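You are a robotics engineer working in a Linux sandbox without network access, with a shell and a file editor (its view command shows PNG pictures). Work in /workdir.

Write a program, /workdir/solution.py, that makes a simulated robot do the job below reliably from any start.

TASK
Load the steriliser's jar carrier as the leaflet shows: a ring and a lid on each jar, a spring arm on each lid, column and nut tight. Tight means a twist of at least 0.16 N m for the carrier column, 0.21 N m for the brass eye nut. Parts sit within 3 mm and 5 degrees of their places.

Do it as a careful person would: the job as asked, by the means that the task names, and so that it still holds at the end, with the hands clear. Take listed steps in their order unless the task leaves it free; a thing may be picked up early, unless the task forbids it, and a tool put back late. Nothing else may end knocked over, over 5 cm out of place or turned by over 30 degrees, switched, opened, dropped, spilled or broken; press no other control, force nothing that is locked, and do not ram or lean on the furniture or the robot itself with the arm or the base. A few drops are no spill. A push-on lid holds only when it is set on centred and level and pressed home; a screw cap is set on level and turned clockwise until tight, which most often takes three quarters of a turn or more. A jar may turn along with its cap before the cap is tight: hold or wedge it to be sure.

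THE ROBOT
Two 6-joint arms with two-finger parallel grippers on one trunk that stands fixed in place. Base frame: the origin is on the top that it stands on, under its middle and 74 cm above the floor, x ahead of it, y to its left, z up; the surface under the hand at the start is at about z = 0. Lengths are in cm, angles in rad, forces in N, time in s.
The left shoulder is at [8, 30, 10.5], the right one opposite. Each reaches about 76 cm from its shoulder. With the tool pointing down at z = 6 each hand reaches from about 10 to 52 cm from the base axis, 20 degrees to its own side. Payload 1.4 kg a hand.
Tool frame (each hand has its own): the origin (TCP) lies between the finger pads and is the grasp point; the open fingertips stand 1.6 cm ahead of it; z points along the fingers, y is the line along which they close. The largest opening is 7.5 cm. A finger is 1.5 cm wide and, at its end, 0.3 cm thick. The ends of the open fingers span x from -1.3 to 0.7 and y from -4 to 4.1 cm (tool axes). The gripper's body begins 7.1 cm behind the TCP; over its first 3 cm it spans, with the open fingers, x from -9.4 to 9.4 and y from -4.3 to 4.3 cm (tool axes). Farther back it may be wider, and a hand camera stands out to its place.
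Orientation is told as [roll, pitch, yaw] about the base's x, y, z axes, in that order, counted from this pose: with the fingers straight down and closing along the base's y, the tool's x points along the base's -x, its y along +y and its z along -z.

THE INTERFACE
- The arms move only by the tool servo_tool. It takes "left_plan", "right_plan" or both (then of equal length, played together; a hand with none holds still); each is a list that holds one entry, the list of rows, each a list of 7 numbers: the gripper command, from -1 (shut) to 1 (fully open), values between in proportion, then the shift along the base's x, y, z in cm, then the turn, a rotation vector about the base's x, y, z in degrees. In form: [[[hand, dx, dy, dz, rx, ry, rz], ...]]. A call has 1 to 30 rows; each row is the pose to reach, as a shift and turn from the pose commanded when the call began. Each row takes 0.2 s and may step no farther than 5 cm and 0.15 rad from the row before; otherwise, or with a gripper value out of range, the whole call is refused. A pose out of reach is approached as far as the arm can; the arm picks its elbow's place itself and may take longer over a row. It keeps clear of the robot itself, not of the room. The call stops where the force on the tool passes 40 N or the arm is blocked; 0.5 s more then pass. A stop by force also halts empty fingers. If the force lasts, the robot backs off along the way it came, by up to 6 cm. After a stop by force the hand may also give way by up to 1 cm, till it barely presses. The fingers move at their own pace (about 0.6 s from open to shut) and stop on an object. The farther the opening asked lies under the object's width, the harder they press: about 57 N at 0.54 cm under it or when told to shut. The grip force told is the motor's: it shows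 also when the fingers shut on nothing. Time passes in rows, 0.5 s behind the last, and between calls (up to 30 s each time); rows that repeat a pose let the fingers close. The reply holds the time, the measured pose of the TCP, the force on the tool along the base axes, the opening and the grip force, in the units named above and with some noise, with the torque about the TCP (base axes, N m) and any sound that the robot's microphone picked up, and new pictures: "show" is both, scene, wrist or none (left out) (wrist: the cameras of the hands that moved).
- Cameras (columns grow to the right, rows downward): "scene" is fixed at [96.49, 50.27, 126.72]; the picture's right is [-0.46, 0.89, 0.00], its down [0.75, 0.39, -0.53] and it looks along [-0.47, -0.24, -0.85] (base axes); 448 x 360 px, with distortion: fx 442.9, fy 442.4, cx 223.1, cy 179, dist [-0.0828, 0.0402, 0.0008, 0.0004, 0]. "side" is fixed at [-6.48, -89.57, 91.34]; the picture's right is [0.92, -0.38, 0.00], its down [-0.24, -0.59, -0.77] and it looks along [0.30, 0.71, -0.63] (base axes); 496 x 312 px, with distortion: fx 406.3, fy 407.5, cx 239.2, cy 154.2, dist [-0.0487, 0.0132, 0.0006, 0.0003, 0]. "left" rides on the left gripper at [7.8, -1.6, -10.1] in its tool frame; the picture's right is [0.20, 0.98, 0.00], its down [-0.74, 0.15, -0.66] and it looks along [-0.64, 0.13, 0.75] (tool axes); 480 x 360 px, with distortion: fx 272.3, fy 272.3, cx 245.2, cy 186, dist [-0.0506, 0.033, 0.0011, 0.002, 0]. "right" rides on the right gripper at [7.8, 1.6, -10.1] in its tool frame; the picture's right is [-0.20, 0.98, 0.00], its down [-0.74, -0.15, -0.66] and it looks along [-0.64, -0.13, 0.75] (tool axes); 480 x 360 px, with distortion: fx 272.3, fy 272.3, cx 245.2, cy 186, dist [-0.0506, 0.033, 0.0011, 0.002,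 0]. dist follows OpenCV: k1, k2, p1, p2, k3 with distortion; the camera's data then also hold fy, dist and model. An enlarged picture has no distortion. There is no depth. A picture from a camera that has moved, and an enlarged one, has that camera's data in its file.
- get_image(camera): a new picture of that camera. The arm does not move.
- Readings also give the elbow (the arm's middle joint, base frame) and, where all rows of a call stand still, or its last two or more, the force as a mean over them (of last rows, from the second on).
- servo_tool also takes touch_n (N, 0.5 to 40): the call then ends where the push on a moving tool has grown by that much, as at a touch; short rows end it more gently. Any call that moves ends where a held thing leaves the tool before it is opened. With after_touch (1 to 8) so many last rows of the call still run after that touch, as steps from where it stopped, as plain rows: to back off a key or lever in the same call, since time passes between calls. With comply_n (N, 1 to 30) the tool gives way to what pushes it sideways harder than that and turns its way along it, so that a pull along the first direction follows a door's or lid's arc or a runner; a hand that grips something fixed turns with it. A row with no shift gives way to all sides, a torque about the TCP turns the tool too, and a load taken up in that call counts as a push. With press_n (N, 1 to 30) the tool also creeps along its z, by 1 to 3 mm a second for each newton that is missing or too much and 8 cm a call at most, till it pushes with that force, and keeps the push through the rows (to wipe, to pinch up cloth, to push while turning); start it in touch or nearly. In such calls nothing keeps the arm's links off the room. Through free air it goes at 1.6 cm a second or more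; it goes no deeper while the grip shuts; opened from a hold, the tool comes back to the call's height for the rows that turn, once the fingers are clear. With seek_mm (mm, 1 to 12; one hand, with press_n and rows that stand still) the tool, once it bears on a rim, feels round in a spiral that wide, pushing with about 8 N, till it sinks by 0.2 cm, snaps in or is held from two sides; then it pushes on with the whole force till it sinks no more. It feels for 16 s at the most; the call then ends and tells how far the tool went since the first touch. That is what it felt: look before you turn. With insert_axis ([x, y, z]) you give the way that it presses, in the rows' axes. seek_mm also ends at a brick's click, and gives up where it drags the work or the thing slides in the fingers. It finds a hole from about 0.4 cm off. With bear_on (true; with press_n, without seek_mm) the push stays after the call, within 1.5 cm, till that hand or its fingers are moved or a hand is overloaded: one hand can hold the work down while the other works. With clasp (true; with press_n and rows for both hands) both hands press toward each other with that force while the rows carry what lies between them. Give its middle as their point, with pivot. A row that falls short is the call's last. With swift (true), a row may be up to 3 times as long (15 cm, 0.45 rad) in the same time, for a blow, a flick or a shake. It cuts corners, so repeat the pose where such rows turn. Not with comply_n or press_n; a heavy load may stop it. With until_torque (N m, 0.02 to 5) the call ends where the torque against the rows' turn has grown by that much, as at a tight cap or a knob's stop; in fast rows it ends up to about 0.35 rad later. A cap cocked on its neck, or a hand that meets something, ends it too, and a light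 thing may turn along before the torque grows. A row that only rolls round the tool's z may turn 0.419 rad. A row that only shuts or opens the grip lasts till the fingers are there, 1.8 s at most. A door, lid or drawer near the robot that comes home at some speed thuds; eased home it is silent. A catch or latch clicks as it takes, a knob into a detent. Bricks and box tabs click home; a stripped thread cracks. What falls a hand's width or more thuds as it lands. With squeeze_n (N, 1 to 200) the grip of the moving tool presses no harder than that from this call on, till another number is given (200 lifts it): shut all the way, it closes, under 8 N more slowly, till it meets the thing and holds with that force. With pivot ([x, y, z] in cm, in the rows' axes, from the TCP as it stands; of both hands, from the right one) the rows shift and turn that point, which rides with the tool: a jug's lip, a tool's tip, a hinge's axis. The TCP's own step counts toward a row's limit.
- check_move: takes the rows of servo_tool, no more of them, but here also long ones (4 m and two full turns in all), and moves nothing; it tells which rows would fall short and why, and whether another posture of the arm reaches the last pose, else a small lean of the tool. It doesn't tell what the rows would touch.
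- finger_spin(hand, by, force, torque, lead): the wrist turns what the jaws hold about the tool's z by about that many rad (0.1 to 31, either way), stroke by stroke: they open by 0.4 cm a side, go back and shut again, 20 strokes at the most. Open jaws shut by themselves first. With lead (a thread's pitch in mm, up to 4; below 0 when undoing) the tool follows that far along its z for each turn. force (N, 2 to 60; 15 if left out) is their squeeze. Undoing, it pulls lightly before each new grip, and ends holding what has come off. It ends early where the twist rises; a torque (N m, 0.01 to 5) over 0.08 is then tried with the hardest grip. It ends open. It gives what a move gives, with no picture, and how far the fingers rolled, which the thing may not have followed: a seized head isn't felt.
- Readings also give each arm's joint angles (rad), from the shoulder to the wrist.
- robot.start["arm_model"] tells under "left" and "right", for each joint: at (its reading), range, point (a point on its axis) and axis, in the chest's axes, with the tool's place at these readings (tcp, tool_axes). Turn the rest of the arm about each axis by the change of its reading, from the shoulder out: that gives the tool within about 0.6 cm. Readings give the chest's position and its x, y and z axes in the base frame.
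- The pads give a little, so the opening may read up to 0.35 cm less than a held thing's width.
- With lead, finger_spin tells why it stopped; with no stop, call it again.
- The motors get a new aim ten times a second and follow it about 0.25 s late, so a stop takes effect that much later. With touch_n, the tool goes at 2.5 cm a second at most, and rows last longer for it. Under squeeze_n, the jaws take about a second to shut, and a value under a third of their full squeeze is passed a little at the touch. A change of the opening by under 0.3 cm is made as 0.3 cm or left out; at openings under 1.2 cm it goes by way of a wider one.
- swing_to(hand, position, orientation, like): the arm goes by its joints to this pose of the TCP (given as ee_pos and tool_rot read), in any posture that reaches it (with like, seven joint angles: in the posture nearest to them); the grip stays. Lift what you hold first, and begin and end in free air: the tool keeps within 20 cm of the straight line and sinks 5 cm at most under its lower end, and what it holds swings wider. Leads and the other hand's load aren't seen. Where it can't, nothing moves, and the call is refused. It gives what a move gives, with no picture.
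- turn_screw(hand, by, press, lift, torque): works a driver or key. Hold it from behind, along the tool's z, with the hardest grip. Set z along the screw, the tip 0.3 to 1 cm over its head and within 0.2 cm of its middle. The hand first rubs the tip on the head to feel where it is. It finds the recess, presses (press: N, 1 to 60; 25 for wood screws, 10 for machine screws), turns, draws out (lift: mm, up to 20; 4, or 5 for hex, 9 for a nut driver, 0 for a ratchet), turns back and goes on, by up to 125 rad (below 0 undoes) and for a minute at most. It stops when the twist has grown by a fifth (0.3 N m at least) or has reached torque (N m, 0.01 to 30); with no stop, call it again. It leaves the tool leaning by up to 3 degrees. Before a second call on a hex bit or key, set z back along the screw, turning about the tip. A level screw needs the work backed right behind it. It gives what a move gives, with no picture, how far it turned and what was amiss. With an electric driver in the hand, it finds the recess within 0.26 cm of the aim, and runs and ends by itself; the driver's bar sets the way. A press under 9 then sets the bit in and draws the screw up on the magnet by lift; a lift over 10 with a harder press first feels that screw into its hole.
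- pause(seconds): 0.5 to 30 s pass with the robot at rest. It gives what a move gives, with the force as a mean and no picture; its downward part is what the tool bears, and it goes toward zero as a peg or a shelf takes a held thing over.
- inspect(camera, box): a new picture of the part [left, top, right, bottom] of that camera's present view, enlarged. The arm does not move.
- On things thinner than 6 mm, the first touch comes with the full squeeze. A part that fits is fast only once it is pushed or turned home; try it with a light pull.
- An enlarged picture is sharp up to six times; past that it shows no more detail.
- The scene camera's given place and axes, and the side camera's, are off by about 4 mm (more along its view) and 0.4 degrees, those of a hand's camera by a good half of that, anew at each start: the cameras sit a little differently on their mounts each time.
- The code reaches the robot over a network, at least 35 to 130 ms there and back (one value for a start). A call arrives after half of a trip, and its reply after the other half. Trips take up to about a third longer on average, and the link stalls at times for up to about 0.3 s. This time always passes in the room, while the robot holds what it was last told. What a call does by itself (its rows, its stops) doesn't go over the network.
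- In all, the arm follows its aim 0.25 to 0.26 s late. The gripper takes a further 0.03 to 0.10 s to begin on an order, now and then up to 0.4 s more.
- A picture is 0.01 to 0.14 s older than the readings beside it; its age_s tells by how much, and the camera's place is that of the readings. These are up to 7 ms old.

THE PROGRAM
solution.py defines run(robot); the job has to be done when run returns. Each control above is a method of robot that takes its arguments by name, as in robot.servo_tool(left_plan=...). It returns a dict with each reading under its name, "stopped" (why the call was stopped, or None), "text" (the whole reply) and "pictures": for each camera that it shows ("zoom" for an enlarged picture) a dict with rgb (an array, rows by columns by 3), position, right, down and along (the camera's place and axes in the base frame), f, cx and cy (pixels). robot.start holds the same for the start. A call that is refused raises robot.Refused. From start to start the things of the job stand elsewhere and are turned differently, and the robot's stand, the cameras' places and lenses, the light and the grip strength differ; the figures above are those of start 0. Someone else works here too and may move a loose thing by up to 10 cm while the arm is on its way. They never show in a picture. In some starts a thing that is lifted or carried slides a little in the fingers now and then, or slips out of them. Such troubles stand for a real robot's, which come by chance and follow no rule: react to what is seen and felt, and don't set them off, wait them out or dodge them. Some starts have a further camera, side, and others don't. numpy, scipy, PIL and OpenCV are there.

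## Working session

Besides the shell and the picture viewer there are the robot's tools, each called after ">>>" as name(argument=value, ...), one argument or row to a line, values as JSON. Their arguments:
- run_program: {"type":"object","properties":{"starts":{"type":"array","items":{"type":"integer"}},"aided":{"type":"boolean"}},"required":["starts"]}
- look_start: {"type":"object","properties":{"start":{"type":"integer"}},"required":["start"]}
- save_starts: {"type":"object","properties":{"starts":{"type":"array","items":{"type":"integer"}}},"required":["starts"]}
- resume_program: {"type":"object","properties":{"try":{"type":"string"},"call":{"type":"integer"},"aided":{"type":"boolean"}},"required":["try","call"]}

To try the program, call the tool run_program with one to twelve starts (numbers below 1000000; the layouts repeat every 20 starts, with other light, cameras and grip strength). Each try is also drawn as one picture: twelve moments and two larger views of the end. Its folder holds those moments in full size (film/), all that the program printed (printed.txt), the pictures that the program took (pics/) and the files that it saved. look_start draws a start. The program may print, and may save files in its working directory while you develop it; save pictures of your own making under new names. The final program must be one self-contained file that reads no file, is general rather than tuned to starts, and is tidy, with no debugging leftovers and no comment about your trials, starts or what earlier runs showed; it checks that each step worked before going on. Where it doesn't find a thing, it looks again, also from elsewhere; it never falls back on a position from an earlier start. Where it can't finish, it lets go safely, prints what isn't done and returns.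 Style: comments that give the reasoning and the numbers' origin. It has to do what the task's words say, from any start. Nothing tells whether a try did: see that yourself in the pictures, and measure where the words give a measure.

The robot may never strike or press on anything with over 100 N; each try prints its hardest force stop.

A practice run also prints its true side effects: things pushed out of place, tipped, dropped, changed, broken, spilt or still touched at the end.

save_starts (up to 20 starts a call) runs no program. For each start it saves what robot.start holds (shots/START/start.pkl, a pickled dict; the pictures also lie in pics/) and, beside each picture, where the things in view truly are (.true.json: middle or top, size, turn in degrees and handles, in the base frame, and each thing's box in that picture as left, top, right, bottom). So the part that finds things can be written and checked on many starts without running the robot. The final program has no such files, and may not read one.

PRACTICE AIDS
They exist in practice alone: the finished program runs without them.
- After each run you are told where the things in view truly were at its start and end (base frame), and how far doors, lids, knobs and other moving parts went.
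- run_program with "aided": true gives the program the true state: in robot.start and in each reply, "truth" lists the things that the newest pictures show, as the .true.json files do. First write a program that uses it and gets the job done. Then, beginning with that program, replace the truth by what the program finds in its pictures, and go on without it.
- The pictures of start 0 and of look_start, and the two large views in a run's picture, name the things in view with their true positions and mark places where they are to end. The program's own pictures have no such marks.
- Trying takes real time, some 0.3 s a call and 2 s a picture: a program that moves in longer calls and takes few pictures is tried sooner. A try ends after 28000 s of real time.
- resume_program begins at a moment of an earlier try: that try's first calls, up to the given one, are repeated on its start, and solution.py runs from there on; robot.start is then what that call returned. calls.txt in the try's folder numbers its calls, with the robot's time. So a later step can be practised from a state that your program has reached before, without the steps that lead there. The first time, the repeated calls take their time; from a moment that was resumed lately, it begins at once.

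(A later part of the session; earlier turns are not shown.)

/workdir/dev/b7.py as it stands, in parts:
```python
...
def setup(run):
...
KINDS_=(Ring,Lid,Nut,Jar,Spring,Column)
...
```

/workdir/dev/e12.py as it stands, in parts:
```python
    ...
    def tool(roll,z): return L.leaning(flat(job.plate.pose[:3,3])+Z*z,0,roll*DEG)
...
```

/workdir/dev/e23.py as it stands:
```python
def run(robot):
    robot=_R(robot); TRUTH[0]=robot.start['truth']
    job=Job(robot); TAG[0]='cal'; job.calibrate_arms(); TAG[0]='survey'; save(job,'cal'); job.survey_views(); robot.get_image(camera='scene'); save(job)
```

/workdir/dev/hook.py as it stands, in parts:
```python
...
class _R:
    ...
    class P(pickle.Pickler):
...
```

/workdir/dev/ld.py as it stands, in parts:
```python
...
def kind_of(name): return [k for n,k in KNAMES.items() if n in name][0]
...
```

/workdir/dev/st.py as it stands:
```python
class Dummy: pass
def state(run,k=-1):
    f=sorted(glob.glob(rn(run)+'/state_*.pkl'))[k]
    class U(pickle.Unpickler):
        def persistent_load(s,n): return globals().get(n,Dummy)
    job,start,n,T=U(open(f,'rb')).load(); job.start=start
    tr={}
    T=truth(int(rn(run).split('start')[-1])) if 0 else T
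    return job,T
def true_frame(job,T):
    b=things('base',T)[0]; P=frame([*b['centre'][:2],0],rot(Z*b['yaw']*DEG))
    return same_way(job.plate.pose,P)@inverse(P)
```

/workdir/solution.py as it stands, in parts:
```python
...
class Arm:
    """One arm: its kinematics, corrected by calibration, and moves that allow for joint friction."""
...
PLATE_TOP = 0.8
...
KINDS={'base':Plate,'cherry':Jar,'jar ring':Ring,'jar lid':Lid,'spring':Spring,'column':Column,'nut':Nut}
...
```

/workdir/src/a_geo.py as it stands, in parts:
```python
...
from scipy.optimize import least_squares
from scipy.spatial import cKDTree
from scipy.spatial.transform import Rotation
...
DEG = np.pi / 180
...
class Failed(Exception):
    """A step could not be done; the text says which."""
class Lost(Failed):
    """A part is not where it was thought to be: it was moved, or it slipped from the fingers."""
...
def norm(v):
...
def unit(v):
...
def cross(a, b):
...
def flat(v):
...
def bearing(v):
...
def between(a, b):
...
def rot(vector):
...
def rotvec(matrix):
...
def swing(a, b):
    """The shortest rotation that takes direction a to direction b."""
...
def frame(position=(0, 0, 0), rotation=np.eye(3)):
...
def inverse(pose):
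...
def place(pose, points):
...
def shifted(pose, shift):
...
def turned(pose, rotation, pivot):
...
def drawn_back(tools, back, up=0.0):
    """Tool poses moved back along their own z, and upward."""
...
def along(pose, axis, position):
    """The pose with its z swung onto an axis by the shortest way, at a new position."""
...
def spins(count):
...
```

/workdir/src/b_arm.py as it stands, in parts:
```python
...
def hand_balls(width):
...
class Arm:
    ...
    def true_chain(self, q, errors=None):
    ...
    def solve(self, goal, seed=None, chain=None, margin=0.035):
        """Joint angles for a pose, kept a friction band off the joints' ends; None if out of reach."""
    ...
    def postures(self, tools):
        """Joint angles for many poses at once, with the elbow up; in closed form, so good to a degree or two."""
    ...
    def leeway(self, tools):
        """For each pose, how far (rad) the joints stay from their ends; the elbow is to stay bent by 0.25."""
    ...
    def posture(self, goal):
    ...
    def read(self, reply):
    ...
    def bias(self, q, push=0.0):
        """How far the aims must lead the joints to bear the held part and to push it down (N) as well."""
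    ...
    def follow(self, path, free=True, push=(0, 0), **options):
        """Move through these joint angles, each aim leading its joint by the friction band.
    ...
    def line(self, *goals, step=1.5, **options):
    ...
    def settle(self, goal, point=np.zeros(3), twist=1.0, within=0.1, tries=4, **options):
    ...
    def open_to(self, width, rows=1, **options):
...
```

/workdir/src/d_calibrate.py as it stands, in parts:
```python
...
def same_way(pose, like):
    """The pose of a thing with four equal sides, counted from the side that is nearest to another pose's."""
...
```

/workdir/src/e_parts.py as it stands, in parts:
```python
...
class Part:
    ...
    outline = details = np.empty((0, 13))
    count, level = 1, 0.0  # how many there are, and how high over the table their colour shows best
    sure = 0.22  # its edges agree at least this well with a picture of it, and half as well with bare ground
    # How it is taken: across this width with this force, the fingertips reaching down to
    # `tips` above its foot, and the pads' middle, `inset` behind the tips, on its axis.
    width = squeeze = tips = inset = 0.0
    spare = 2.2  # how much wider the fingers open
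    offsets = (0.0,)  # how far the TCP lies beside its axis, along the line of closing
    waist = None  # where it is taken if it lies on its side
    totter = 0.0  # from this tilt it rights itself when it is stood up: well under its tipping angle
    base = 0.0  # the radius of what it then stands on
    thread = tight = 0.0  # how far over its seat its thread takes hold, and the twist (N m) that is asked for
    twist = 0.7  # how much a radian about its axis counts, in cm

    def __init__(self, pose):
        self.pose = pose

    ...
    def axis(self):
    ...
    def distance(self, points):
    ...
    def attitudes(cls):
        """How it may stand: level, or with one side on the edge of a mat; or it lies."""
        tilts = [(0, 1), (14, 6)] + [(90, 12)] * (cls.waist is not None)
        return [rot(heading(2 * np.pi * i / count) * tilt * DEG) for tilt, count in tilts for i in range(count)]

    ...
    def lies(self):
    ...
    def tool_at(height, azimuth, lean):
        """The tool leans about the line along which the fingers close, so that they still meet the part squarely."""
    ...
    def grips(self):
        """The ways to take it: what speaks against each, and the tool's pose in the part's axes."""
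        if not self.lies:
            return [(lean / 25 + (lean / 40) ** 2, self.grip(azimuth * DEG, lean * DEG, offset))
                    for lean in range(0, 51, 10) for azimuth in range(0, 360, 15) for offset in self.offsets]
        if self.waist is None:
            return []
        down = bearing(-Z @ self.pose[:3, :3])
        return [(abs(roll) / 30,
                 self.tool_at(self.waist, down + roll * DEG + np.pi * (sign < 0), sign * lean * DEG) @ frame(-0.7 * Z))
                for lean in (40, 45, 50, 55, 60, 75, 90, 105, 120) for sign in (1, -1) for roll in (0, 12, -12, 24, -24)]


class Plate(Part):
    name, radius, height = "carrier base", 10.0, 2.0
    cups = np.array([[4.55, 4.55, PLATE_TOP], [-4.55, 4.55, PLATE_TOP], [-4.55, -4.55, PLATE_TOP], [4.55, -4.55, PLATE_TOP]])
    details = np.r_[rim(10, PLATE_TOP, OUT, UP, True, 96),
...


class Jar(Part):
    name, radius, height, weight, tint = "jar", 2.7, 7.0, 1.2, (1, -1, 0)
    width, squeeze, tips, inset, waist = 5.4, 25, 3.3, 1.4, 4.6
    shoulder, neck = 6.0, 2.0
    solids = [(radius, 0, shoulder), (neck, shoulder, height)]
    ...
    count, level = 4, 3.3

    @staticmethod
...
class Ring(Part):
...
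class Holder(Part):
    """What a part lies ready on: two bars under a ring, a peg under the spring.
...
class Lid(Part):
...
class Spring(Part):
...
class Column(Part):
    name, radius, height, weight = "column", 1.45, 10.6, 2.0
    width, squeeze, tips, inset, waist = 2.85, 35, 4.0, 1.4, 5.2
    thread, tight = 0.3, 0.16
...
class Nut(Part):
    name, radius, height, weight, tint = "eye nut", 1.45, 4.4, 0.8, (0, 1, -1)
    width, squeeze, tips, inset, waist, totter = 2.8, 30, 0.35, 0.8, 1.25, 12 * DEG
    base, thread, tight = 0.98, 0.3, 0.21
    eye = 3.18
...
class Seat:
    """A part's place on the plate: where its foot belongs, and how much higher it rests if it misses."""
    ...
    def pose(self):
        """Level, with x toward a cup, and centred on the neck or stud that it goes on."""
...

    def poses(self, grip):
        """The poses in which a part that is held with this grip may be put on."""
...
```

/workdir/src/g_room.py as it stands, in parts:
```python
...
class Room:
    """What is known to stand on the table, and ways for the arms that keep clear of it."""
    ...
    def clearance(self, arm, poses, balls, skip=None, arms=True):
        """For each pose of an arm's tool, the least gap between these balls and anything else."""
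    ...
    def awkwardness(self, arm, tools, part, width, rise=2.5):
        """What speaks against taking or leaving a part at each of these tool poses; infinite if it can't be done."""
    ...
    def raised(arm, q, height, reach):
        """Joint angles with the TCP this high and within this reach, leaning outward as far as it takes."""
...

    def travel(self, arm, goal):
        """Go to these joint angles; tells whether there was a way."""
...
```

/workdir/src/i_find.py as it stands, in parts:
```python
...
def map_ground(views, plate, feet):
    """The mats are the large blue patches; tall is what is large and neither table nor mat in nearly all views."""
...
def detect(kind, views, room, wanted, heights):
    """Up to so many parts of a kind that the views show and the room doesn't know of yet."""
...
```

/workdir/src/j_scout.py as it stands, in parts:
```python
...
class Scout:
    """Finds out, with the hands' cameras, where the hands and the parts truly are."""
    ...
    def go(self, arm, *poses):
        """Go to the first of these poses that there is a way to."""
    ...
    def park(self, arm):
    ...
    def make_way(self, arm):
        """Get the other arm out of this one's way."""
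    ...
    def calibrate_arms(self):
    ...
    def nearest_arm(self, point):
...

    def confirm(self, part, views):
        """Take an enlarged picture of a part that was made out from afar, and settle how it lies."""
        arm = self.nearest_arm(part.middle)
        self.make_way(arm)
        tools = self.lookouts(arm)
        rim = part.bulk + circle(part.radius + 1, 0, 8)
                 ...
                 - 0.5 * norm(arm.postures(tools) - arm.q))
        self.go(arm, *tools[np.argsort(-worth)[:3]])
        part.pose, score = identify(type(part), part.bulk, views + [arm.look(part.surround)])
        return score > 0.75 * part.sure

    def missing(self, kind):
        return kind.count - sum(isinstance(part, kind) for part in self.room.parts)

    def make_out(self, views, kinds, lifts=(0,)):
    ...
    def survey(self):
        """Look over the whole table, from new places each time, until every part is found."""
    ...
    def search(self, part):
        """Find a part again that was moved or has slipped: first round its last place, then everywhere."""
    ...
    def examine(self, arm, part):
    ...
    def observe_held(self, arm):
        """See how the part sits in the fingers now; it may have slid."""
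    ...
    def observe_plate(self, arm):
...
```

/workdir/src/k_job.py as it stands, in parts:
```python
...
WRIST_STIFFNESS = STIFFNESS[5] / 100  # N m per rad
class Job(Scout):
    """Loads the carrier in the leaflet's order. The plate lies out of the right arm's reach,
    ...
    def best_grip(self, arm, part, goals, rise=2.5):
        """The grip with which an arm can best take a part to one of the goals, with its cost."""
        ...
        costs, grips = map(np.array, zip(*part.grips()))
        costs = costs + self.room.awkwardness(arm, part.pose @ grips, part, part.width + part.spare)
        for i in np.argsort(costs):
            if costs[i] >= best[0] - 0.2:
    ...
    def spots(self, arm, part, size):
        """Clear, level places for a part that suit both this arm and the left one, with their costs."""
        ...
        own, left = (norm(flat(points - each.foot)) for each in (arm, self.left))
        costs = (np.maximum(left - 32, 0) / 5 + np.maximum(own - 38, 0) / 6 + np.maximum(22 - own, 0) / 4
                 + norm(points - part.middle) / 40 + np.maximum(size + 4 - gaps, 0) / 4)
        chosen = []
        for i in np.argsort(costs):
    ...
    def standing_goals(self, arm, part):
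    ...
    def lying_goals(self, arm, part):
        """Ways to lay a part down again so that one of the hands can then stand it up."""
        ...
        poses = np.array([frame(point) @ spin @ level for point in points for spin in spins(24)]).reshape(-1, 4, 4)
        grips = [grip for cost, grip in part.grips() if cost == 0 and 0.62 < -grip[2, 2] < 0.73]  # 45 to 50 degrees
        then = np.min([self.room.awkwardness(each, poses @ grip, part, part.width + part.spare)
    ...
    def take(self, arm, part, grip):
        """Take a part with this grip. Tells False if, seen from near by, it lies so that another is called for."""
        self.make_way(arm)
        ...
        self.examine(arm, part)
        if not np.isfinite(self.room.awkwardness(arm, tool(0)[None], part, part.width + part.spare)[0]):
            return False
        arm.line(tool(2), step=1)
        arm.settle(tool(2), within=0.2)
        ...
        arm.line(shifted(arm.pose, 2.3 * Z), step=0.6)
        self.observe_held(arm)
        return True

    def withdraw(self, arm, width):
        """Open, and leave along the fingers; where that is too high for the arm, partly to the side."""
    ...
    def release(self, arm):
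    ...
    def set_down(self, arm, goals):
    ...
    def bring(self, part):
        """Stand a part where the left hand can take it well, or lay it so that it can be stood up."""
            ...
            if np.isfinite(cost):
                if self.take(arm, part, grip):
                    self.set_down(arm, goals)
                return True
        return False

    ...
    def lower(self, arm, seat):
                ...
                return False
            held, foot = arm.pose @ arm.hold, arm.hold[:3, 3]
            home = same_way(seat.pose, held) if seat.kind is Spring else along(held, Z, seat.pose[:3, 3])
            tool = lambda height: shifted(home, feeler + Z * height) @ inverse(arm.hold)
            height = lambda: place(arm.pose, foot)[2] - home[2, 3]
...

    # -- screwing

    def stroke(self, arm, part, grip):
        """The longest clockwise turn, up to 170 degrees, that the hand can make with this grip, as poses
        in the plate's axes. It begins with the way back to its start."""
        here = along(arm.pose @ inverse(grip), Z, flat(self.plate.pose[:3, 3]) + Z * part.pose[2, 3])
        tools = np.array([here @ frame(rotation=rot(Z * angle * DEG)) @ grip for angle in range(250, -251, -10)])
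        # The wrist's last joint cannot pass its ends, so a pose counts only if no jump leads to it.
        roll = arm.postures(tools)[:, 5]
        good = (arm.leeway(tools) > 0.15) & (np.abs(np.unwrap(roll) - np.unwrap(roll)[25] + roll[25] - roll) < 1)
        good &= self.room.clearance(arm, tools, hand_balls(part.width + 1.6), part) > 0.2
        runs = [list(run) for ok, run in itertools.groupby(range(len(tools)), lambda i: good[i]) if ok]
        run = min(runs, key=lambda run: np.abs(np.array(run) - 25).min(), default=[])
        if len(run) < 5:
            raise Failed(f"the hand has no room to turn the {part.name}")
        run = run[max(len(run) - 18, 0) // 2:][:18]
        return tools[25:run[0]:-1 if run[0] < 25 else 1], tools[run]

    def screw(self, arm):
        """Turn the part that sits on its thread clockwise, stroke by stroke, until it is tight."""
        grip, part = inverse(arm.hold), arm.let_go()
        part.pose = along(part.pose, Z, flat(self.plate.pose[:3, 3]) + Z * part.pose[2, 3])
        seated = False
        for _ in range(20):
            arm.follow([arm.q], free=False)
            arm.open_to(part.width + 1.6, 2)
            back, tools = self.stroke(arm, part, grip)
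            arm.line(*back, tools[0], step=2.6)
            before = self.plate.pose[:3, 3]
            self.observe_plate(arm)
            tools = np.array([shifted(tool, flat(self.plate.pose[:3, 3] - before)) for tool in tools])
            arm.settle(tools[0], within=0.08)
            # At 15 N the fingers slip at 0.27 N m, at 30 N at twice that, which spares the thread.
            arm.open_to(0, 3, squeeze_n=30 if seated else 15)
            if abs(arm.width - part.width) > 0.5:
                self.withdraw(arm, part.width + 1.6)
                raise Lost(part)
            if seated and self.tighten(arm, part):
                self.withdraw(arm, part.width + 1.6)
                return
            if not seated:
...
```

```bash
cd /workdir; python3 - <<'E'
def sub(f,a,b,n=1):
    s=open(f).read(); assert s.count(a)>=1,(f,a); open(f,'w').write(s.replace(a,b,n))
k='src/k_job.py'; s=open(k).read()
s=s[:s.index('    # -- screwing')]+'''    # -- screwing

    def stroke(self, arm, seat):
        """Tool poses, 10 degrees apart, along the longest clockwise turn that the hand can make round a part."""
        part, runs = seat.part, []
        for lean in (0, 10, 20):
            tools = shifted(seat.pose, Z * part.thread / 2) @ spins(36)[::-1] @ part.grip(0, lean * DEG)
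            # The wrist's last joint cannot turn right round, so the circle is cut where it is farthest out.
            tools = np.roll(tools, -np.abs(arm.postures(tools)[:, 5]).argmax(), 0)
            good = (arm.leeway(tools) > 0.15) & (self.room.clearance(arm, tools, hand_balls(part.width + 1.6), part) > 0)
            runs += [tools[list(run)] for ok, run in itertools.groupby(range(36), lambda i: good[i]) if ok]
            run = max(runs, key=len, default=[])
            if len(run) >= 8:
                return run[max(len(run) - 18, 0) // 2:][:18]
        raise Failed(f"the hand has no room to turn the {part.name}")

    def screw(self, seat):
        """Turn the part that sits on its thread clockwise, stroke by stroke, until it is tight."""
        arm, part, seated = self.left, seat.part, False
        self.make_way(arm)
        arm.open_to(part.width + 1.6)
        self.go(arm, *(drawn_back(self.stroke(arm, seat)[0], back) for back in (4.5, 3, 2)))
        for _ in range(20):
            self.observe_plate(arm)
            tools = self.stroke(arm, seat)
            arm.line(tools[0], step=0.7)
            arm.settle(tools[0], within=0.08)
            # At 15 N the fingers slip at 0.27 N m, at 30 N at twice that, which spares the thread.
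            arm.open_to(0, 3, squeeze_n=30 if seated else 15)
            if abs(arm.width - part.width) > 0.5:
                self.withdraw(arm, part.width + 1.6)
                self.loaded.remove(part)
                seat.part = None
                raise Lost(part)
            if seated and self.tighten(arm, part):
                self.withdraw(arm, part.width + 1.6)
                return
            seated = not seated and self.run_down(arm, tools)
            arm.follow([arm.q], free=False)
            arm.open_to(part.width + 1.6, 2)
            arm.line(*tools[norm(tools[:, :3, 0] - arm.pose[:3, 0]).argmin()::-1], step=2.6)
        raise Failed(f"the {part.name} did not come tight")

    @staticmethod
    def run_down(arm, tools):
        """One stroke; tells whether the part has met its seat. Running freely it takes under 0.1 N m.

        It goes 20 degrees at a time, as the light plate turns along once the part is down."""
        for i in range(1, len(tools), 2):
            arm.line(*tools[i:i + 2], step=2.0, free=False)
            if arm.torque[2] > 0.16:
                return True
        return False

    def tighten(self, arm, part):
        """Lead the wrist by just the angle that gives twice the twist asked for, till the part follows no more.

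        The hand bears down meanwhile, so that the plate does not turn along."""
        push, middle = 10, self.plate.pose[:3, 3]
        arm.follow([arm.q] * 3, free=False, push=(0, push))
        start, lead, firm = arm.pose, 2.2 * part.tight / WRIST_STIFFNESS, 0
        for _ in range(14):
            angle = rotvec(arm.pose @ inverse(start))[2] - lead
            arm.line(turned(start, rot(Z * angle), middle), step=0.3, free=False, push=(push, push))
            firm += arm.torque[2] > 1.6 * part.tight
            if firm == 2:
                return True
        return False

    # -- the steps

    def loose(self, kind):
        """The parts of a kind that are not on yet, the nearest first."""
        parts = [part for part in self.room.parts if isinstance(part, kind) and part not in self.loaded]
        return sorted(parts, key=lambda part: norm(flat(part.middle - self.left.foot)))

    def check(self, seat, part):
        """Look whether a part sits in its seat; if so, it goes with the plate from now on."""
        self.observe_plate(self.left)
        self.examine(self.left, part)
        if seat.holds(part):
            part.pose = along(part.pose, Z, flat(part.pose[:3, 3]) + Z * seat.pose[2, 3])
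            seat.part = part
            self.loaded.append(part)

    def pick(self, seat):
        """Take a part for a seat with the left hand, or else bring one to where that can be done."""
        arm = self.left
        if not self.loose(seat.kind):
            self.survey()
        parts = self.loose(seat.kind)
        # One that has come down on the carrier, but not in its seat, is in the way of the others.
        parts = [part for part in parts if norm(flat(part.middle - self.plate.middle)) < Plate.radius] or parts
        for part in parts:
            if seat.holds(part):
                self.look_down(arm, part)
                return self.check(seat, part)
            if not part.lies:
                cost, grip = self.best_grip(arm, part, lambda grip: (seat.poses(grip), 0.0), seat.rim + 1.2)
                if cost < 5:
                    return self.take(arm, part, grip)
        if not any(self.bring(part) for part in parts):
            raise Failed(f"no hand can get a {seat.kind.name} to its place")

    def put(self, seat):
        arm = self.left
        if (self.hook if seat.kind is Ring else self.lower)(arm, seat):
            part = self.release(arm)
            part.pose = seat.home(part.pose)
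            self.check(seat, part)
        else:
            self.set_down(arm, self.standing_goals(arm, arm.held))

    def fill(self, seat):
        """Go on from whatever state a mishap leaves, until the seat has its part."""
        failures = 0
        for _ in range(24):
            try:
                if seat.part is not None:
                    if seat.part.thread:
                        self.screw(seat)
                    return seat.part
                (self.put if isinstance(self.left.held, seat.kind) else self.pick)(seat)
            except Lost as lost:
                print(lost)
                self.search(lost.part)
            except Failed as failure:
                failures += 1
                if failures > 3:
                    raise
                print(failure)
                self.empty_hands()
        raise Failed(f"the {seat.kind.name} could not be put on")

    def empty_hands(self):
        for arm in self.arms:
            if arm.held:
                self.set_down(arm, self.standing_goals(arm, arm.held))

    def load(self):
        """The heights are the parts' own, stacked: plate, jar's shoulder, ring, lid, spring's hub."""
        plate = self.plate
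        shoulder = PLATE_TOP + Jar.shoulder
        lid_top = shoulder + Ring.height + Lid.height
        stud_top = PLATE_TOP + Column.height
        self.room.parts += [Holder(part) for part in self.loose((Ring, Spring))]
        self.fill(Seat(plate, Column, PLATE_TOP * Z, Plate.height - PLATE_TOP))
        # The far cups come first: the hand leans in from the arm's side.
        cups = sorted(Plate.cups, key=lambda cup: -norm(flat(place(plate.pose, cup) - self.left.foot)))
        jars = [self.fill(Seat(plate, Jar, cup, Plate.height - PLATE_TOP)) for cup in cups]
        for kind, height in ((Ring, shoulder), (Lid, shoulder + Ring.height)):
            for cup, jar in zip(cups, jars):
                self.fill(Seat(plate, kind, flat(cup) + Z * height, PLATE_TOP + Jar.height - height, jar))
        self.fill(Seat(plate, Spring, Z * lid_top, stud_top - lid_top))
        self.fill(Seat(plate, Nut, Z * (lid_top + Spring.height), stud_top - lid_top - Spring.height))
'''
open(k,'w').write(s)
sub(k,'''        """Take a part with this grip. Tells False if, seen from near by, it lies so that another is called for."""''','''        """Take a part with this grip, unless a look from near by calls for another."""''')
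sub(k,'''        if not np.isfinite(self.room.awkwardness(arm, tool(0)[None], part, part.width + part.spare)[0]):
            return False
''','''        if (between(part.axis, planned[:3, 2]) > 20 * DEG
                or np.isinf(self.room.awkwardness(arm, tool(0)[None], part, part.width + part.spare)[0])):
            return
''')
sub(k,'''        self.observe_held(arm)
        return True

    def withdraw''','''        self.observe_held(arm)

    def withdraw''')
sub(k,'''                if self.take(arm, part, grip):
                    self.set_down(arm, goals)
''','''                self.take(arm, part, grip)
                if arm.held:
                    self.set_down(arm, goals)
''')
sub(k,'''            held, foot = arm.pose @ arm.hold, arm.hold[:3, 3]
            home = same_way(seat.pose, held) if seat.kind is Spring else along(held, Z, seat.pose[:3, 3])
''','''            home, foot = seat.home(arm.pose @ arm.hold), arm.hold[:3, 3]
''')
sub(k,'''        costs = costs + self.room.awkwardness(arm, part.pose @ grips, part, part.width + part.spare)
''','''        costs += self.room.awkwardness(arm, part.pose @ grips, part, part.width + part.spare)
        costs += self.random.uniform(0, 0.1, len(costs))
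''')
e='src/e_parts.py'
sub(e,'''    def poses(self, grip):''','''    def home(self, pose):
        """The seated pose that is nearest to a part's."""
        return same_way(self.pose, pose) if self.kind is Spring else along(pose, Z, self.pose[:3, 3])

    def holds(self, part):
        """Whether a part is within the task's 3 mm and 5 degrees; pictures tell its height less well."""
        home = self.home(part.pose)
        off = part.middle - place(home, Z * (part.height / 2 + part.thread))
        return norm(flat(off)) < 0.3 and abs(off[2]) < 0.45 and norm(rotvec(part.pose @ inverse(home))) < 5 * DEG

    def poses(self, grip):''')
j='src/j_scout.py'
sub(j,'''    def confirm(self, part, views):
        """Take an enlarged picture of a part that was made out from afar, and settle how it lies."""
        arm = self.nearest_arm(part.middle)
        self.make_way(arm)
''','''    def look_down(self, arm, part):
        """Go to a lookout, near by if it can be, that shows a part well."""
        self.make_way(arm)
''')
sub(j,'''        self.go(arm, *tools[np.argsort(-worth)[:3]])
''','''        self.go(arm, *tools[np.argsort(-worth)[:3]])

    def confirm(self, part, views):
        """Take an enlarged picture of a part that was made out from afar, and settle how it lies."""
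        arm = self.nearest_arm(part.middle)
        self.look_down(arm, part)
''')
open('src/l_run.py','w').write('''

def run(robot):
    job = Job(robot)
    try:
        job.calibrate_arms()
        job.survey()
        job.load()
        print("The carrier is loaded.")
    except (Failed, robot.Refused) as failure:
        print(f"Not done: {failure}. On the carrier so far: {[part.name for part in job.loaded]}")
    for step in (job.empty_hands, *(lambda arm=arm: job.park(arm) for arm in job.arms)):
        try:
            step()
        except (Failed, robot.Refused) as failure:
            print(f"Not tidied up: {failure}")
''')
E
cat > dev/fake.py <<'E'
# kinematic check of the planning, without vision or physics
exec(open('/workdir/dev/b7.py').read().split("if __name__")[0])
import traceback
LOG=[]
def send(self,aims,**o):
    for a in aims: assert np.all(a>self.limits[0]-.03) and np.all(a<self.limits[1]+.03),a
    self.aim=aims[-1].copy(); self.q=self.aim-self.bias(self.aim); N[0]+=1; self.torque=np.array([0,0,.5*(N[0]%40>25)])
    w=(self.grip+1)/2*7.5; self.width=max(w,TARGET[0].width) if w==0 else w
    return True
N=[0]; TARGET=[None]
Arm.send=send; Arm.learn_friction=lambda *a:None
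Scout.observe=lambda s,a,p,*k:(TARGET.__setitem__(0,p),True)[1]
Scout.observe_loaded=Scout.observe_plate=lambda *a:None
def wrap_(name,fmt):
    f=getattr(Job,name)
    def g(s,*a):
        t=time.time(); r=f(s,*a); LOG.append(fmt(r,*a)+('(%.0fs)'%(time.time()-t) if time.time()-t>8 else '')); return r
    setattr(Job,name,g)
wrap_('take',lambda r,a,p,g:'%s%s%d%s'%(a.side[0].upper(),p.name[-3:],between(-g[:3,2],Z)/DEG,'' if a.held else '!'))
wrap_('set_down',lambda r,a,g:'v'); wrap_('lower',lambda r,a,s:'.' if r else 'FAIL'); wrap_('hook',lambda r,a,s:'.' if r else 'FAIL')
_st=Job.stroke
def st(s,a,seat): r=_st(s,a,seat); TARGET[0]=seat.part; (LOG[-1].startswith('str') or LOG.append('str%d'%len(r))); return r
Job.stroke=st
def fake(run):
    job,T,W,vs=setup(run); J=Job.__new__(Job); J.__dict__.update(job.__dict__); J.arms=J.left,J.right; J.loaded=[]; J.random=np.random.default_rng(0); J.parked=set()
    room=J.room=Room(J.arms); room.unknown=0; room.ground=map_ground(vs,job.plate,np.array([job.left.foot,job.right.foot])); room.parts=[job.plate]
    for k in KINDS_:
        ps=detect(k,vs,room,k.count,[k.level])
        for t in [t for t in T if kind_of(t['name']) is k]:
            c=place(W,np.array(t['centre'])); p=min(ps,key=lambda p:norm(p.middle-c)); R=p.pose[:3,:3]
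            if t['tilt']<1 and k not in(Nut,Column): R=swing(p.axis,Z)@R
            if k is Nut: R=swing(p.axis,unit(flat(p.axis)))@R
            room.parts.append(k(frame(c-R[:,2]*k.height/2,R)))
    LOG.clear(); t=time.time(); N[0]=0
    try: J.load(); res='OK'
    except Failed as e: res='FAILED %s'%e
    except Exception: traceback.print_exc(); res='CRASH'
    print(run[4:],res,'%d calls %.0fs'%(N[0],time.time()-t),' '.join(LOG),flush=True); return J
if __name__=='__main__':
    for run in sys.argv[1:]: fake(run)
E
(python3 -W ignore dev/fake.py 031_start25 031_start22 & python3 -W ignore dev/fake.py 031_start28 031_start29; wait) 2>&1 | tail -40
```

```text
start25 OK 358 calls 8s Lumn60 v Lumn0 . str18 Ljar0 . Ljar0 . Ljar29 . Ljar29 . Ling0 . Ling0 . Ling0 . Ling10 . Llid10 . Llid0 . Llid20 . Llid29 . Ling10 . Rnut55 v Lnut10 . str18
the left arm finds no way to [15. 11.  8.]
the left arm finds no way to [15. 11.  8.]
start28 OK 358 calls 9s Lumn59 v Lumn0 . str18 Ljar0 . Ljar0 . Ljar10 . Ljar29 . Ling0 . Ling0 . Ling0 . Ling0 . Llid0 . Llid29 . Llid20 . Llid40 . Ling0 . Lnut45 v Lnut10 . str18
no hand can get a column to its place
no hand can get a column to its place
no hand can get a column to its place
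start22 FAILED no hand can get a column to its place 0 calls 2s 
start29 OK 358 calls 6s Lumn90 v Lumn50 v Lumn0 . str18 Ljar0 . Ljar0 . Ljar10 . Ljar20 . Ling10 . Ling20 . Ling20 . Ling40 . Llid29 . Llid29 . Llid40 . Llid40 . Ling10 . Rnut45 v Lnut10 . str18
```

```bash
cd /workdir; (python3 -W ignore dev/fake.py 030_start20 030_start21 030_start23 030_start26 & python3 -W ignore dev/fake.py 031_start24 031_start27 031_start30 031_start31; wait) 2>&1 | tail -40
cat > /tmp/d.py <<'E'
exec(open('/workdir/dev/fake.py').read().split("if __name__")[0])
_go=Scout.go
def go(s,arm,*P):
    try: _go(s,arm,*P)
    except Failed:
        print('held',arm.held,'q',arm.q,arm.tip)
        for p in P:
            q=arm.posture(p); print(p[:3,3],p[:3,2],q,arm.leeway(p[None]),s.room.clearance(arm,[p],arm.balls,arm.held),[s.room.raised(arm,q,h,99) is not None for h in (10,13,16,19)] if q is not None else '')
        raise
Scout.go=go
fake('031_start28')
E
python3 -W ignore /tmp/d.py | head -9
```

```text
the left arm finds no way to [27. 35.  9.]
start20 FAILED the left arm finds no way to [27. 35.  9.] 8 calls 1s Lumn59
start24 OK 358 calls 10s Lumn90 v Lumn50 v Lumn0 . str18 Ljar0 . Ljar0 . Ljar20 . Ljar29 . Ling0 . Ling0 . Ling0 . Ling0 . Llid0 . Llid10 . Llid20 . Llid20 . Ling10 . Rnut59 v Lnut10 . str18
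start21 OK 358 calls 8s Lumn59 v Lumn0 . str18 Ljar0 . Ljar10 . Ljar0 . Ljar20 . Ling0 . Ling0 . Ling0 . Ling20 . Llid10 . Llid29 . Llid20 . Llid29 . Ling10 . Rnut55 v Lnut10 . str18
start27 OK 402 calls 9s Lumn59 v Lumn0 . str18 Ljar0 . Ljar0 . Ljar20 . Ljar20 . Ling0 . Ling0 . Ling0 . Ling20 . Llid10 . Llid10 . Llid29 . Rlid29 v Llid0 . Ling10 . Rnut45 v Lnut10 . str18
the left arm finds no way to [15.  9.  4.]
start23 FAILED the left arm finds no way to [15.  9.  4.] 314 calls 9s Lumn59 v Lumn0 . str18 Ljar0 . Ljar0 . Ljar0 . Ljar20 . Ling0 . Ling0 . Ling0 . Ling20 . Llid0 . Llid10 . Llid29 . Llid40 . Ling0 . Lnut45
the right arm finds no way to [ 16. -52.  20.]
the right arm finds no way to [ 16. -52.  20.]
the right arm finds no way to [ 16. -52.  20.]
start30 FAILED the right arm finds no way to [ 16. -52.  20.] 322 calls 9s Lumn59 v Lumn0 . str18 Ljar0 . Ljar0 . Ljar0 . Ljar20 . Ling0 . Ling0 . Ling0 . Ling20 . Llid10 . Llid10 . Llid20 . Llid29 . Ling10 . Rnut45 v
start26 OK 402 calls 8s Lumn59 v Lumn0 . str18 Ljar10 . Ljar0 . Ljar10 . Ljar20 . Ling0 . Ling20 . Ling20 . Ling40 . Llid29 . Llid29 . Llid40 . Rlid0 v Llid10 . Ling10 . Rnut45 v Lnut10 . str18
no hand can get a eye nut to its place
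no hand can get a eye nut to its place
no hand can get a eye nut to its place
start31 FAILED no hand can get a eye nut to its place 323 calls 10s Lumn59 v Lumn0 . str18 Ljar0 . Ljar0 . Ljar10 . Ljar20 . Ling0 . Ling10 . Ling20 . Ling40 . Llid20 . Llid29 . Llid40 . Rlid0 v Llid10 . Ling10 .Traceback (most recent call last):
  File "/tmp/d.py", line 1, in <module>
    exec(open('/workdir/dev/fake.py').read().split("if __name__")[0])
    ~~~~^^^^^^^^^^^^^^^^^^^^^^^^^^^^^^^^^^^^^^^^^^^^^^^^^^^^^^^^^^^^^
  File "<string>", line 2
    exec(open('/workdir/dev/b7.py').read().split("
                                                 ^
SyntaxError: unterminated string literal (detected at line 2)
```

```bash
cd /workdir; sed -i "s/^exec(open('\/workdir\/dev\/b7.py').*/exec(open('\/workdir\/dev\/b7.py').read().split('if __na'+'me__')[0])/" dev/fake.py
cat > /tmp/d.py <<'E'
exec(open('/workdir/dev/fake.py').read().split("if __name__")[0])
_go=Scout.go; ONCE=[0]
def go(s,arm,*P):
    try: _go(s,arm,*P)
    except Failed:
        if ONCE[0]: raise
        ONCE[0]=1
        print('held',arm.held and arm.held.name,'q',arm.q,arm.tip,arm.pose[:3,2],s.room.clearance(arm,[arm.pose],arm.balls,arm.held),[s.room.raised(arm,arm.q,h,99) is not None for h in (7,10,13,16,19)])
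        for p in P[:1]:
            q=arm.posture(p); print('   ',p[:3,3],p[:3,2],q,arm.leeway(p[None]),s.room.clearance(arm,[p],arm.balls,arm.held),[s.room.raised(arm,q,h,99) is not None for h in (7,10,13,16,19)] if q is not None else '')
        raise
Scout.go=go
for r in sys.argv[1:]: ONCE[0]=0; fake(r)
E
(python3 -W ignore /tmp/d.py 031_start28 030_start20 & python3 -W ignore /tmp/d.py 030_start23 031_start30; wait) | grep -v "finds no way" | cut -c1-200
```

```text
held eye nut q [ 0.98  0.2   2.05  0.11  1.26 -0.26] [26.74 -8.    4.99] [ 0.1 -0.7 -0.7] [1.87] [True, True, True, True, True]
    [15.4   8.56  4.44] [ 0.51 -0.17 -0.84] [ 1.71 -0.3   2.6   0.68  2.13 -1.72] [0.35] [2.11] [True, True, True, True, True]
held None q [ 1.84 -0.25  2.49  0.89  2.14 -1.52] [13.2 10.5  5.6] [ 0.51 -0.08 -0.85] [1.23] [True, True, True, True, True]
    [14.91 11.02  7.96] [ 0.09 -0.15 -0.98] [ 1.12 -0.23  2.18  0.96  1.6   0.01] [0.6] [2.4] [True, True, True, True, True]
start28 OK 358 calls 9s Lumn59 v Lumn0 . str18 Ljar0 . Ljar0 . Ljar10 . Ljar29 . Ling0 . Ling0 . Ling0 . Ling0 . Llid0 . Llid29 . Llid20 . Llid40 . Ling0 . Lnut45 v Lnut10 . str18
held column q [ 0.72 -0.15  2.55  1.15  2.05 -0.49] [17.95 31.95  4.3 ] [ 0.06  0.56 -0.83] [2.] [True, True, False, False, False]
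    [27.   35.08  8.74] [ 0.51  0.69 -0.51] [ 0.31 -0.64  2.61  0.7   2.53  1.03] [0.43] [2.2] [True, True, True, True, True]
held None q [ 1.76  0.68  1.39  1.14  2.08 -1.39] [11.64 11.35  5.42] [ 0.53  0.01 -0.85] [0.89] [True, True, True, True, True]
    [ 16.14 -51.74  20.  ] [ 0.11 -0.23 -0.97] [-1.2  -0.18  1.67  1.34  1.51 -0.06] [0.21] [1.35] [True, True, True, True, True]
```

```bash
cd /workdir; cat > dev/sub.py <<'E'
def sub(f,a,b,n=1):
    f='/workdir/src/'+[x for x in __import__('os').listdir('/workdir/src') if x.startswith(f)][0]
    s=open(f).read(); assert s.count(a)>=1,(f,a); open(f,'w').write(s.replace(a,b) if n==0 else s.replace(a,b,n))
def between(f,a,b,new):
    f='/workdir/src/'+[x for x in __import__('os').listdir('/workdir/src') if x.startswith(f)][0]
    s=open(f).read(); i=s.index(a); j=s.index(b,i) if b else len(s); open(f,'w').write(s[:i]+new+s[j:])
E
python3 - <<'E'
import sys; sys.path.insert(0,'dev')
from sub import *
between('g_','    @staticmethod\n    def raised','    def travel','''    @staticmethod
    def escapes(arm, q):
        """Postures that lead away from one: back along the fingers, and up, leaning outward as far as it takes."""
        pose = arm.true_chain(q)[0]
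        outward = flat(pose[:3, 3] - arm.foot)
        leans = [rot(cross(unit(outward), Z) * lean * DEG) @ pose[:3, :3] for lean in (0, 8, 16, 25, 35, -10, -20)]
        choices = [[drawn_back(pose, back)] for back in (3, 7)]
        for height, reach in itertools.product((0, 10, 14, 18, 22), {norm(outward), np.clip(norm(outward), 24, 33)}):
            position = arm.foot + reach * unit(outward) + Z * max(height, pose[2, 3] + 2.5)
            choices += [[frame(position, lean) for lean in leans]] * (height == 0 or height > pose[2, 3] + 4)
        found = []
        for poses in map(np.array, choices):
            found += [arm.solve(goal, q) for goal in poses[arm.leeway(poses) > 0.04][:1]]
        return [q for q in found if q is not None]

    def route(self, arm, goal):
        """Joint angles along a short way to a posture, with 2 cm to everything if that can be; None if there is none."""
        nodes = np.array([arm.q, goal, *self.escapes(arm, arm.q), *self.escapes(arm, goal)])
        ends = np.array([arm.true_chain(q)[0] for q in nodes[:2]])
        end_gaps = self.clearance(arm, ends, arm.balls, arm.held)
        # About how far (cm) the hand moves; the last term keeps the number of corners down.
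        costs = norm((nodes[:, None] - nodes) * [36, 30, 24, 15, 12, 12]) + 1
        checked = {}
        while True:
            lengths, toward = dijkstra(costs, indices=1, return_predecessors=True)
            if np.isinf(lengths[0]):
                return None
            legs = [(0, toward[0])]
            while legs[-1][1] != 1:
                legs.append((legs[-1][1], toward[legs[-1][1]]))
            if all(leg in checked for leg in legs):
                return [q for leg in legs for q in checked[leg]]
            for a, b in set(legs) - set(checked):
                path = np.linspace(nodes[a], nodes[b], int(costs[a, b] / 2.5) + 2)
                poses = np.array([arm.true_chain(q)[0] for q in path])
                gaps = self.clearance(arm, poses, arm.balls, arm.held)
                # Next to either end the way needs no more room than that end has.
                near = np.min(end_gaps + 0.3 * norm(poses[:, None, :3, 3] - ends[:, :3, 3]), 1)
                checked[a, b], checked[b, a] = path[1:], path[-2::-1]
                costs[a, b] = costs[b, a] = (np.inf if np.any(gaps < np.minimum(0.3, near - 0.4)) else
                                             costs[a, b] + 25 * np.maximum(np.minimum(2, near) - gaps, 0).sum())

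''')
sub('a_','from scipy.spatial import cKDTree','from scipy.sparse.csgraph import dijkstra\nfrom scipy.spatial import cKDTree')
between('e_','        if self.waist is None:\n            return []','\n\nclass Plate','''        # Rolled about a lying part, one finger comes lower, so the tips then reach less far past its axis.
        down = bearing(-Z @ self.pose[:3, :3])
        return [(abs(roll) / 30 + rank / 2, self.tool_at(waist, down + roll * DEG + np.pi * (lean < 0), lean * DEG)
                 @ frame(-(0.7 + abs(roll) / 45) * Z))
                for rank, waist in enumerate(self.waists) for roll in (0, 12, -12, 24, -24)
                for size in (40, 45, 50, 55, 60, 75, 90, 105, 120, 135) for lean in (size, -size)]
''')
sub('e_','    waist = None  # where it is taken if it lies on its side','    waists = ()  # where along it it is taken if it lies on its side, the best first')
sub('e_','[(90, 12)] * (cls.waist is not None)','[(90, 12)] * bool(cls.waists)')
sub('e_','width, squeeze, tips, inset, waist = 5.4, 25, 3.3, 1.4, 4.6','width, squeeze, tips, inset, waists = 5.4, 25, 3.3, 1.4, (4.6,)')
sub('e_','width, squeeze, tips, inset, waist = 2.85, 35, 4.0, 1.4, 5.2','width, squeeze, tips, inset, spare, waists = 2.85, 35, 4.0, 1.4, 1.7, (5.2, 3.4, 1.4)')
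sub('e_','''width, squeeze, tips, inset, waist, totter = 2.8, 30, 0.35, 0.8, 1.25, 12 * DEG
    base, thread, tight = 0.98, 0.3, 0.21''','''width, squeeze, tips, inset, spare, waists = 2.8, 30, 0.35, 0.8, 1.7, (1.25,)
    base, totter, thread, tight = 0.98, 12 * DEG, 0.3, 0.21''')
sub('k_','''        costs = (np.maximum(left - 32, 0) / 5 + np.maximum(own - 38, 0) / 6 + np.maximum(22 - own, 0) / 4
                 + norm(points - part.middle) / 40 + np.maximum(size + 4 - gaps, 0) / 4)
''','''        # The arms work best 25 to 38 cm from their feet, and away from the robot's pole.
        drawbacks = np.array([left - 38, own - 42, 25 - left, 25 - own, 22 - norm(points), size + 4 - gaps])
        costs = np.maximum(drawbacks, 0).sum(0) / 4 + norm(points - part.middle) / 40
''')
sub('k_','''        if not any(self.bring(part) for part in parts):
''','''        # If none can be got at, a neighbour has to make room.
        neighbours = sorted((other for other in self.loose(KINDS) if other not in parts
                             and any(part.distance(other.middle) < other.radius + 6 for part in parts)),
                            key=lambda other: parts[0].distance(other.middle) - other.radius)
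        if not any(self.bring(part) for part in parts + neighbours):
''')
sub('k_','''        grips = [grip for cost, grip in part.grips() if cost == 0 and 0.62 < -grip[2, 2] < 0.73]  # 45 to 50 degrees''','''        grips = [grip for cost, grip in part.grips() if cost == 0 and 0.62 < -grip[2, 2] < 0.73]  # 45 and 50 degrees''')
E
(python3 -W ignore dev/fake.py 030_start20 030_start21 030_start23 030_start26 031_start25 031_start22 & python3 -W ignore dev/fake.py 031_start24 031_start27 031_start30 031_start31 031_start28 031_start29; wait) 2>&1 | tail -40
```

```text
  File "/workdir/src/k_job.py", line 360, in load
    self.fill(Seat(plate, Column, PLATE_TOP * Z, Plate.height - PLATE_TOP))
    ~~~~~~~~~^^^^^^^^^^^^^^^^^^^^^^^^^^^^^^^^^^^^^^^^^^^^^^^^^^^^^^^^^^^^^^
  File "/workdir/src/k_job.py", line 336, in fill
    (self.put if isinstance(self.left.held, seat.kind) else self.pick)(seat)
    ~~~~~~~~~~~~~~~~~~~~~~~~~~~~~~~~~~~~~~~~~~~~~~~~~~~~~~~~~~~~~~~~~~^^^^^^
  File "/workdir/src/k_job.py", line 315, in pick
    if not any(self.bring(part) for part in parts + neighbours):
           ~~~^^^^^^^^^^^^^^^^^^^^^^^^^^^^^^^^^^^^^^^^^^^^^^^^^
  File "/workdir/src/k_job.py", line 315, in <genexpr>
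    if not any(self.bring(part) for part in parts + neighbours):
               ~~~~~~~~~~^^^^^^
  File "/workdir/src/k_job.py", line 148, in bring
    self.take(arm, part, grip)
    ~~~~~~~~~^^^^^^^^^^^^^^^^^
  File "/workdir/dev/fake.py", line 17, in g
    t=time.time(); r=f(s,*a); LOG.append(fmt(r,*a)+('(%.0fs)'%(time.time()-t) if time.time()-t>8 else '')); return r
                     ~^^^^^^
  File "/workdir/src/k_job.py", line 83, in take
    self.make_way(arm)
    ~~~~~~~~~~~~~^^^^^
  File "/workdir/src/j_scout.py", line 30, in make_way
    self.park(self.left if arm is self.right else self.right)
    ~~~~~~~~~^^^^^^^^^^^^^^^^^^^^^^^^^^^^^^^^^^^^^^^^^^^^^^^^
  File "/workdir/src/j_scout.py", line 25, in park
    self.go(arm, arm.leaning(arm.foot + 24 * heading(np.sign(arm.foot[1]) * 65 * DEG) + 20 * Z, 15 * DEG))
    ~~~~~~~^^^^^^^^^^^^^^^^^^^^^^^^^^^^^^^^^^^^^^^^^^^^^^^^^^^^^^^^^^^^^^^^^^^^^^^^^^^^^^^^^^^^^^^^^^^^^^^
  File "/workdir/src/j_scout.py", line 19, in go
    if q is not None and self.room.travel(arm, q):
                         ~~~~~~~~~~~~~~~~^^^^^^^^
  File "/workdir/src/g_room.py", line 123, in travel
    path = self.route(arm, goal)
  File "/workdir/src/g_room.py", line 95, in route
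    nodes = np.array([arm.q, goal, *self.escapes(arm, arm.q), *self.escapes(arm, goal)])
                                    ~~~~~~~~~~~~^^^^^^^^^^^^
  File "/workdir/src/g_room.py", line 87, in escapes
    choices += [[frame(position, lean) for lean in leans]] * (height == 0 or height > pose[2, 3] + 4)
               ~~~~~~~~~~~~~~~~~~~~~~~~~~~~~~~~~~~~~~~~~~~~^~~~~~~~~~~~~~~~~~~~~~~~~~~~~~~~~~~~~~~~~~
TypeError: can't multiply sequence by non-int of type 'numpy.bool'
start29 CRASH 0 calls 1s 
```

```bash
cd /workdir; python3 - <<'E'
import sys; sys.path.insert(0,'dev')
from sub import *
sub('g_','''            choices += [[frame(position, lean) for lean in leans]] * (height == 0 or height > pose[2, 3] + 4)
''','''            if height == 0 or height > pose[2, 3] + 4:
                choices.append([frame(position, lean) for lean in leans])
''')
E
cat > dev/fk.sh <<'E'
cd /workdir; ls -d runs/030* runs/031* | sed 's/runs.//' | xargs -P2 -n1 python3 -W ignore dev/fake.py 2>&1 | tail -${1:-40}
E
bash dev/fk.sh
```

```text
start21 OK 358 calls 10s Lumn59 v Lumn0 . str18 Ljar0 . Ljar10 . Ljar0 . Ljar20 . Ling0 . Ling0 . Ling0 . Ling20 . Llid10 . Llid29 . Llid20 . Llid29 . Ling10 . Rnut55 v Lnut10 . str18
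start20 OK 402 calls 14s Lumn59 v Lumn0 . str18 Ljar0 . Ljar0 . Ljar0 . Ljar20 . Ling0 . Ling0 . Ling20 . Ling40 . Llid20 . Llid29 . Rlid40 v Llid10 . Rlid20 v Llid10 . Ling10 . Lnut45 v Lnut10 . str18
start23 OK 357 calls 11s Lumn59 v Lumn0 . str18 Ljar0 . Ljar0 . Ljar0 . Ljar0 . Ling0 . Ling0 . Ling0 . Ling20 . Llid0 . Llid10 . Llid29 . Llid40 . Ling0 . Lnut40 v Lnut10 . str18
start26 OK 402 calls 15s Lumn59 v Lumn0 . str18 Ljar10 . Ljar0 . Ljar10 . Ljar20 . Ling0 . Ling0 . Ling20 . Ling40 . Llid29 . Llid29 . Llid40 . Rlid0 v Llid10 . Ling10 . Rnut45 v Lnut10 . str18
start22 OK 402 calls 15s Lumn105 v Lumn50 v Lumn0 . str18 Ljar0 . Ljar0 . Ljar10 . Ljar50 . Ling0 . Ling0 . Ling10 . Ling20 . Llid20 . Llid20 . Llid29 . Rlid0 v Llid0 . Ling10 . Rnut50 v Lnut10 . str18
start24 OK 358 calls 13s Lumn90 v Lumn50 v Lumn0 . str18 Ljar0 . Ljar0 . Ljar20 . Ljar29 . Ling0 . Ling0 . Ling0 . Ling0 . Llid0 . Llid10 . Llid20 . Llid20 . Ling10 . Rnut55 v Lnut10 . str18
start25 OK 360 calls 12s Lumn60 v Lumn0 . str18 Ljar0 . Ljar0 . Ljar29 . Ljar29 . Ling0 . Ling0 . Ling0 . Ling10 . Llid10 . Llid0 . Llid20 . Llid29 . Ling10 . Rnut45 v Lnut10 . str18
start27 OK 402 calls 15s Lumn55 v Lumn0 . str18 Ljar0 . Ljar0 . Ljar20 . Ljar20 . Ling0 . Ling0 . Ling0 . Ling20 . Llid10 . Llid10 . Llid29 . Rlid29 v Llid0 . Ling10 . Rnut50 v Lnut0 . str18
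start28 OK 357 calls 12s Lumn59 v Lumn0 . str18 Ljar0 . Ljar0 . Ljar10 . Ljar29 . Ling0 . Ling0 . Ling0 . Ling0 . Llid0 . Llid29 . Llid20 . Llid40 . Ling0 . Lnut45 v Lnut10 . str18
start29 OK 358 calls 9s Lumn90 v Lumn50 v Lumn0 . str18 Ljar0 . Ljar0 . Ljar10 . Ljar20 . Ling0 . Ling20 . Ling20 . Ling40 . Llid29 . Llid29 . Llid40 . Llid40 . Ling10 . Rnut45 v Lnut10 . str18
start30 OK 357 calls 10s Lumn59 v Lumn0 . str18 Ljar0 . Ljar0 . Ljar0 . Ljar20 . Ling0 . Ling0 . Ling0 . Ling20 . Llid10 . Llid10 . Llid20 . Llid29 . Ling0 . Lnut45 v Lnut10 . str18
no hand can get a eye nut to its place
no hand can get a eye nut to its place
no hand can get a eye nut to its place
start31 FAILED no hand can get a eye nut to its place 323 calls 13s Lumn59 v Lumn0 . str18 Ljar0 . Ljar0 . Ljar10 . Ljar20 . Ling0 . Ling0 . Ling20 . Ling40 . Llid20 . Llid29 . Llid40 . Rlid0 v Llid10 . Ling10 .
```

```bash
cd /workdir; cat > /tmp/d.py <<'E'
exec(open('/workdir/dev/fake.py').read().split("if __name__")[0])
J=fake('031_start31'); p=J.loose(Nut)[0]; a=J.right; print(p.middle,p.axis,J.room.ground.at(J.room.ground.to_mat,p.middle))
c,G=map(np.array,zip(*p.grips())); T=p.pose@G; aw=J.room.awkwardness(a,T,p,p.width+p.spare)
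lw=np.min([a.leeway(drawn_back(T,*w)) for w in ((0,0),(3,.5),(0,2.5))],0); B=hand_balls(4.5); t=B[:,2]>-1
for i in np.argsort(-lw)[:30]: print(T[i][:3,2],'%.2f %.2f'%(lw[i],aw[i]),J.room.clearance(a,T[i:i+1],B[t],p,False),J.room.clearance(a,T[i:i+1],B[~t],p,False)) if aw[i]<99 or i%3==0 else 0
g=J.lying_goals(a,p); print(len(g(None)[0]), J.spots(a,p,2.2))
E
python3 -W ignore /tmp/d.py | tail -n +5
```

```text
[ 51.04 -28.24   1.4 ] [-0.18 -0.98 -0.  ] 1.0
[ 0.34 -0.32 -0.88] 0.74 inf [-0.86] [1.05]
[ 0.27  0.6  -0.75] 0.64 inf [-0.75] [-0.04]
[ 0.43  0.5  -0.75] 0.61 inf [-0.98] [0.31]
[ 0.39  0.71 -0.59] 0.61 inf [-1.2] [-2.43]
[ 0.44  0.43 -0.79] 0.58 inf [-0.96] [1.4]
[ 0.2  -0.04 -0.98] 0.57 inf [-0.53] [2.37]
[ 0.27  0.53 -0.8 ] 0.54 inf [-0.74] [1.76]
[ 0.24  0.22 -0.94] 0.47 inf [-0.65] [1.57]
[ 0.41  0.64 -0.65] 0.43 inf [-1.03] [0.9]
[ 0.1   0.56 -0.82] 0.41 inf [-0.46] [0.65]
177 (array([[ 17. ,  -6.5,   0. ],
       [ 20. ,  -0.5,   0. ],
       [ 17. ,   2.5,   0. ],
       [ 15.5,  -2. ,   0. ],
       [ 18.5, -11. ,   0. ],
       [ 38. ,   2.5,   0. ],
       [ 14. ,   5.5,   0. ],
       [ 14. ,  -9.5,   0. ],
       [ 42.5,   4. ,   0. ],
       [ 15.5, -14. ,   0. ],
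       [ 12.5,  13. ,   0. ],
       [ 42.5,   8.5,   0. ],
       [ 42.5,  14.5,   0. ],
       [ 45.5,  11.5,   0. ]]), array([2.22, 2.27, 2.9 , 3.  , 3.25, 3.44, 3.67, 4.26, 4.55, 4.59, 5.15, 5.33, 6.14, 6.23]))
```

```bash
cd /workdir; python3 - <<'E'
import sys; sys.path.insert(0,'dev')
from sub import *
between('e_','        # Rolled about a lying part','\n\nclass Plate','''        # The tips reach 0.9 cm past a lying part's axis; less where a finger would meet the table or a mat's edge.
        down = bearing(-Z @ self.pose[:3, :3])
        return [(abs(roll) / 30 + rank / 2 + 6 * (0.9 - past) ** 2,
                 self.tool_at(waist, down + roll * DEG + np.pi * (lean < 0), lean * DEG) @ frame((past - 1.6) * Z))
                for rank, waist in enumerate(self.waists) for roll in (0, 12, -12, 24, -24) for past in (0.9, 0.6, 0.3)
                for size in (40, 45, 50, 55, 60, 75, 90, 105, 120, 135) for lean in (size, -size)]
''')
E
python3 -W ignore dev/fake.py 031_start31 031_start22
```

```text
start31 OK 402 calls 15s Lumn59 v Lumn0 . str18 Ljar0 . Ljar0 . Ljar10 . Ljar20 . Ling0 . Ling0 . Ling20 . Ling40 . Llid20 . Llid29 . Llid40 . Rlid0 v Llid10 . Ling10 . Rnut59 v Lnut0 . str18
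start22 OK 402 calls 16s Lumn105 v Lumn50 v Lumn0 . str18 Ljar0 . Ljar0 . Ljar10 . Ljar50 . Ling0 . Ling0 . Ling0 . Ling20 . Llid20 . Llid20 . Llid29 . Rlid0 v Llid0 . Ling10 . Rnut50 v Lnut10 . str18
```

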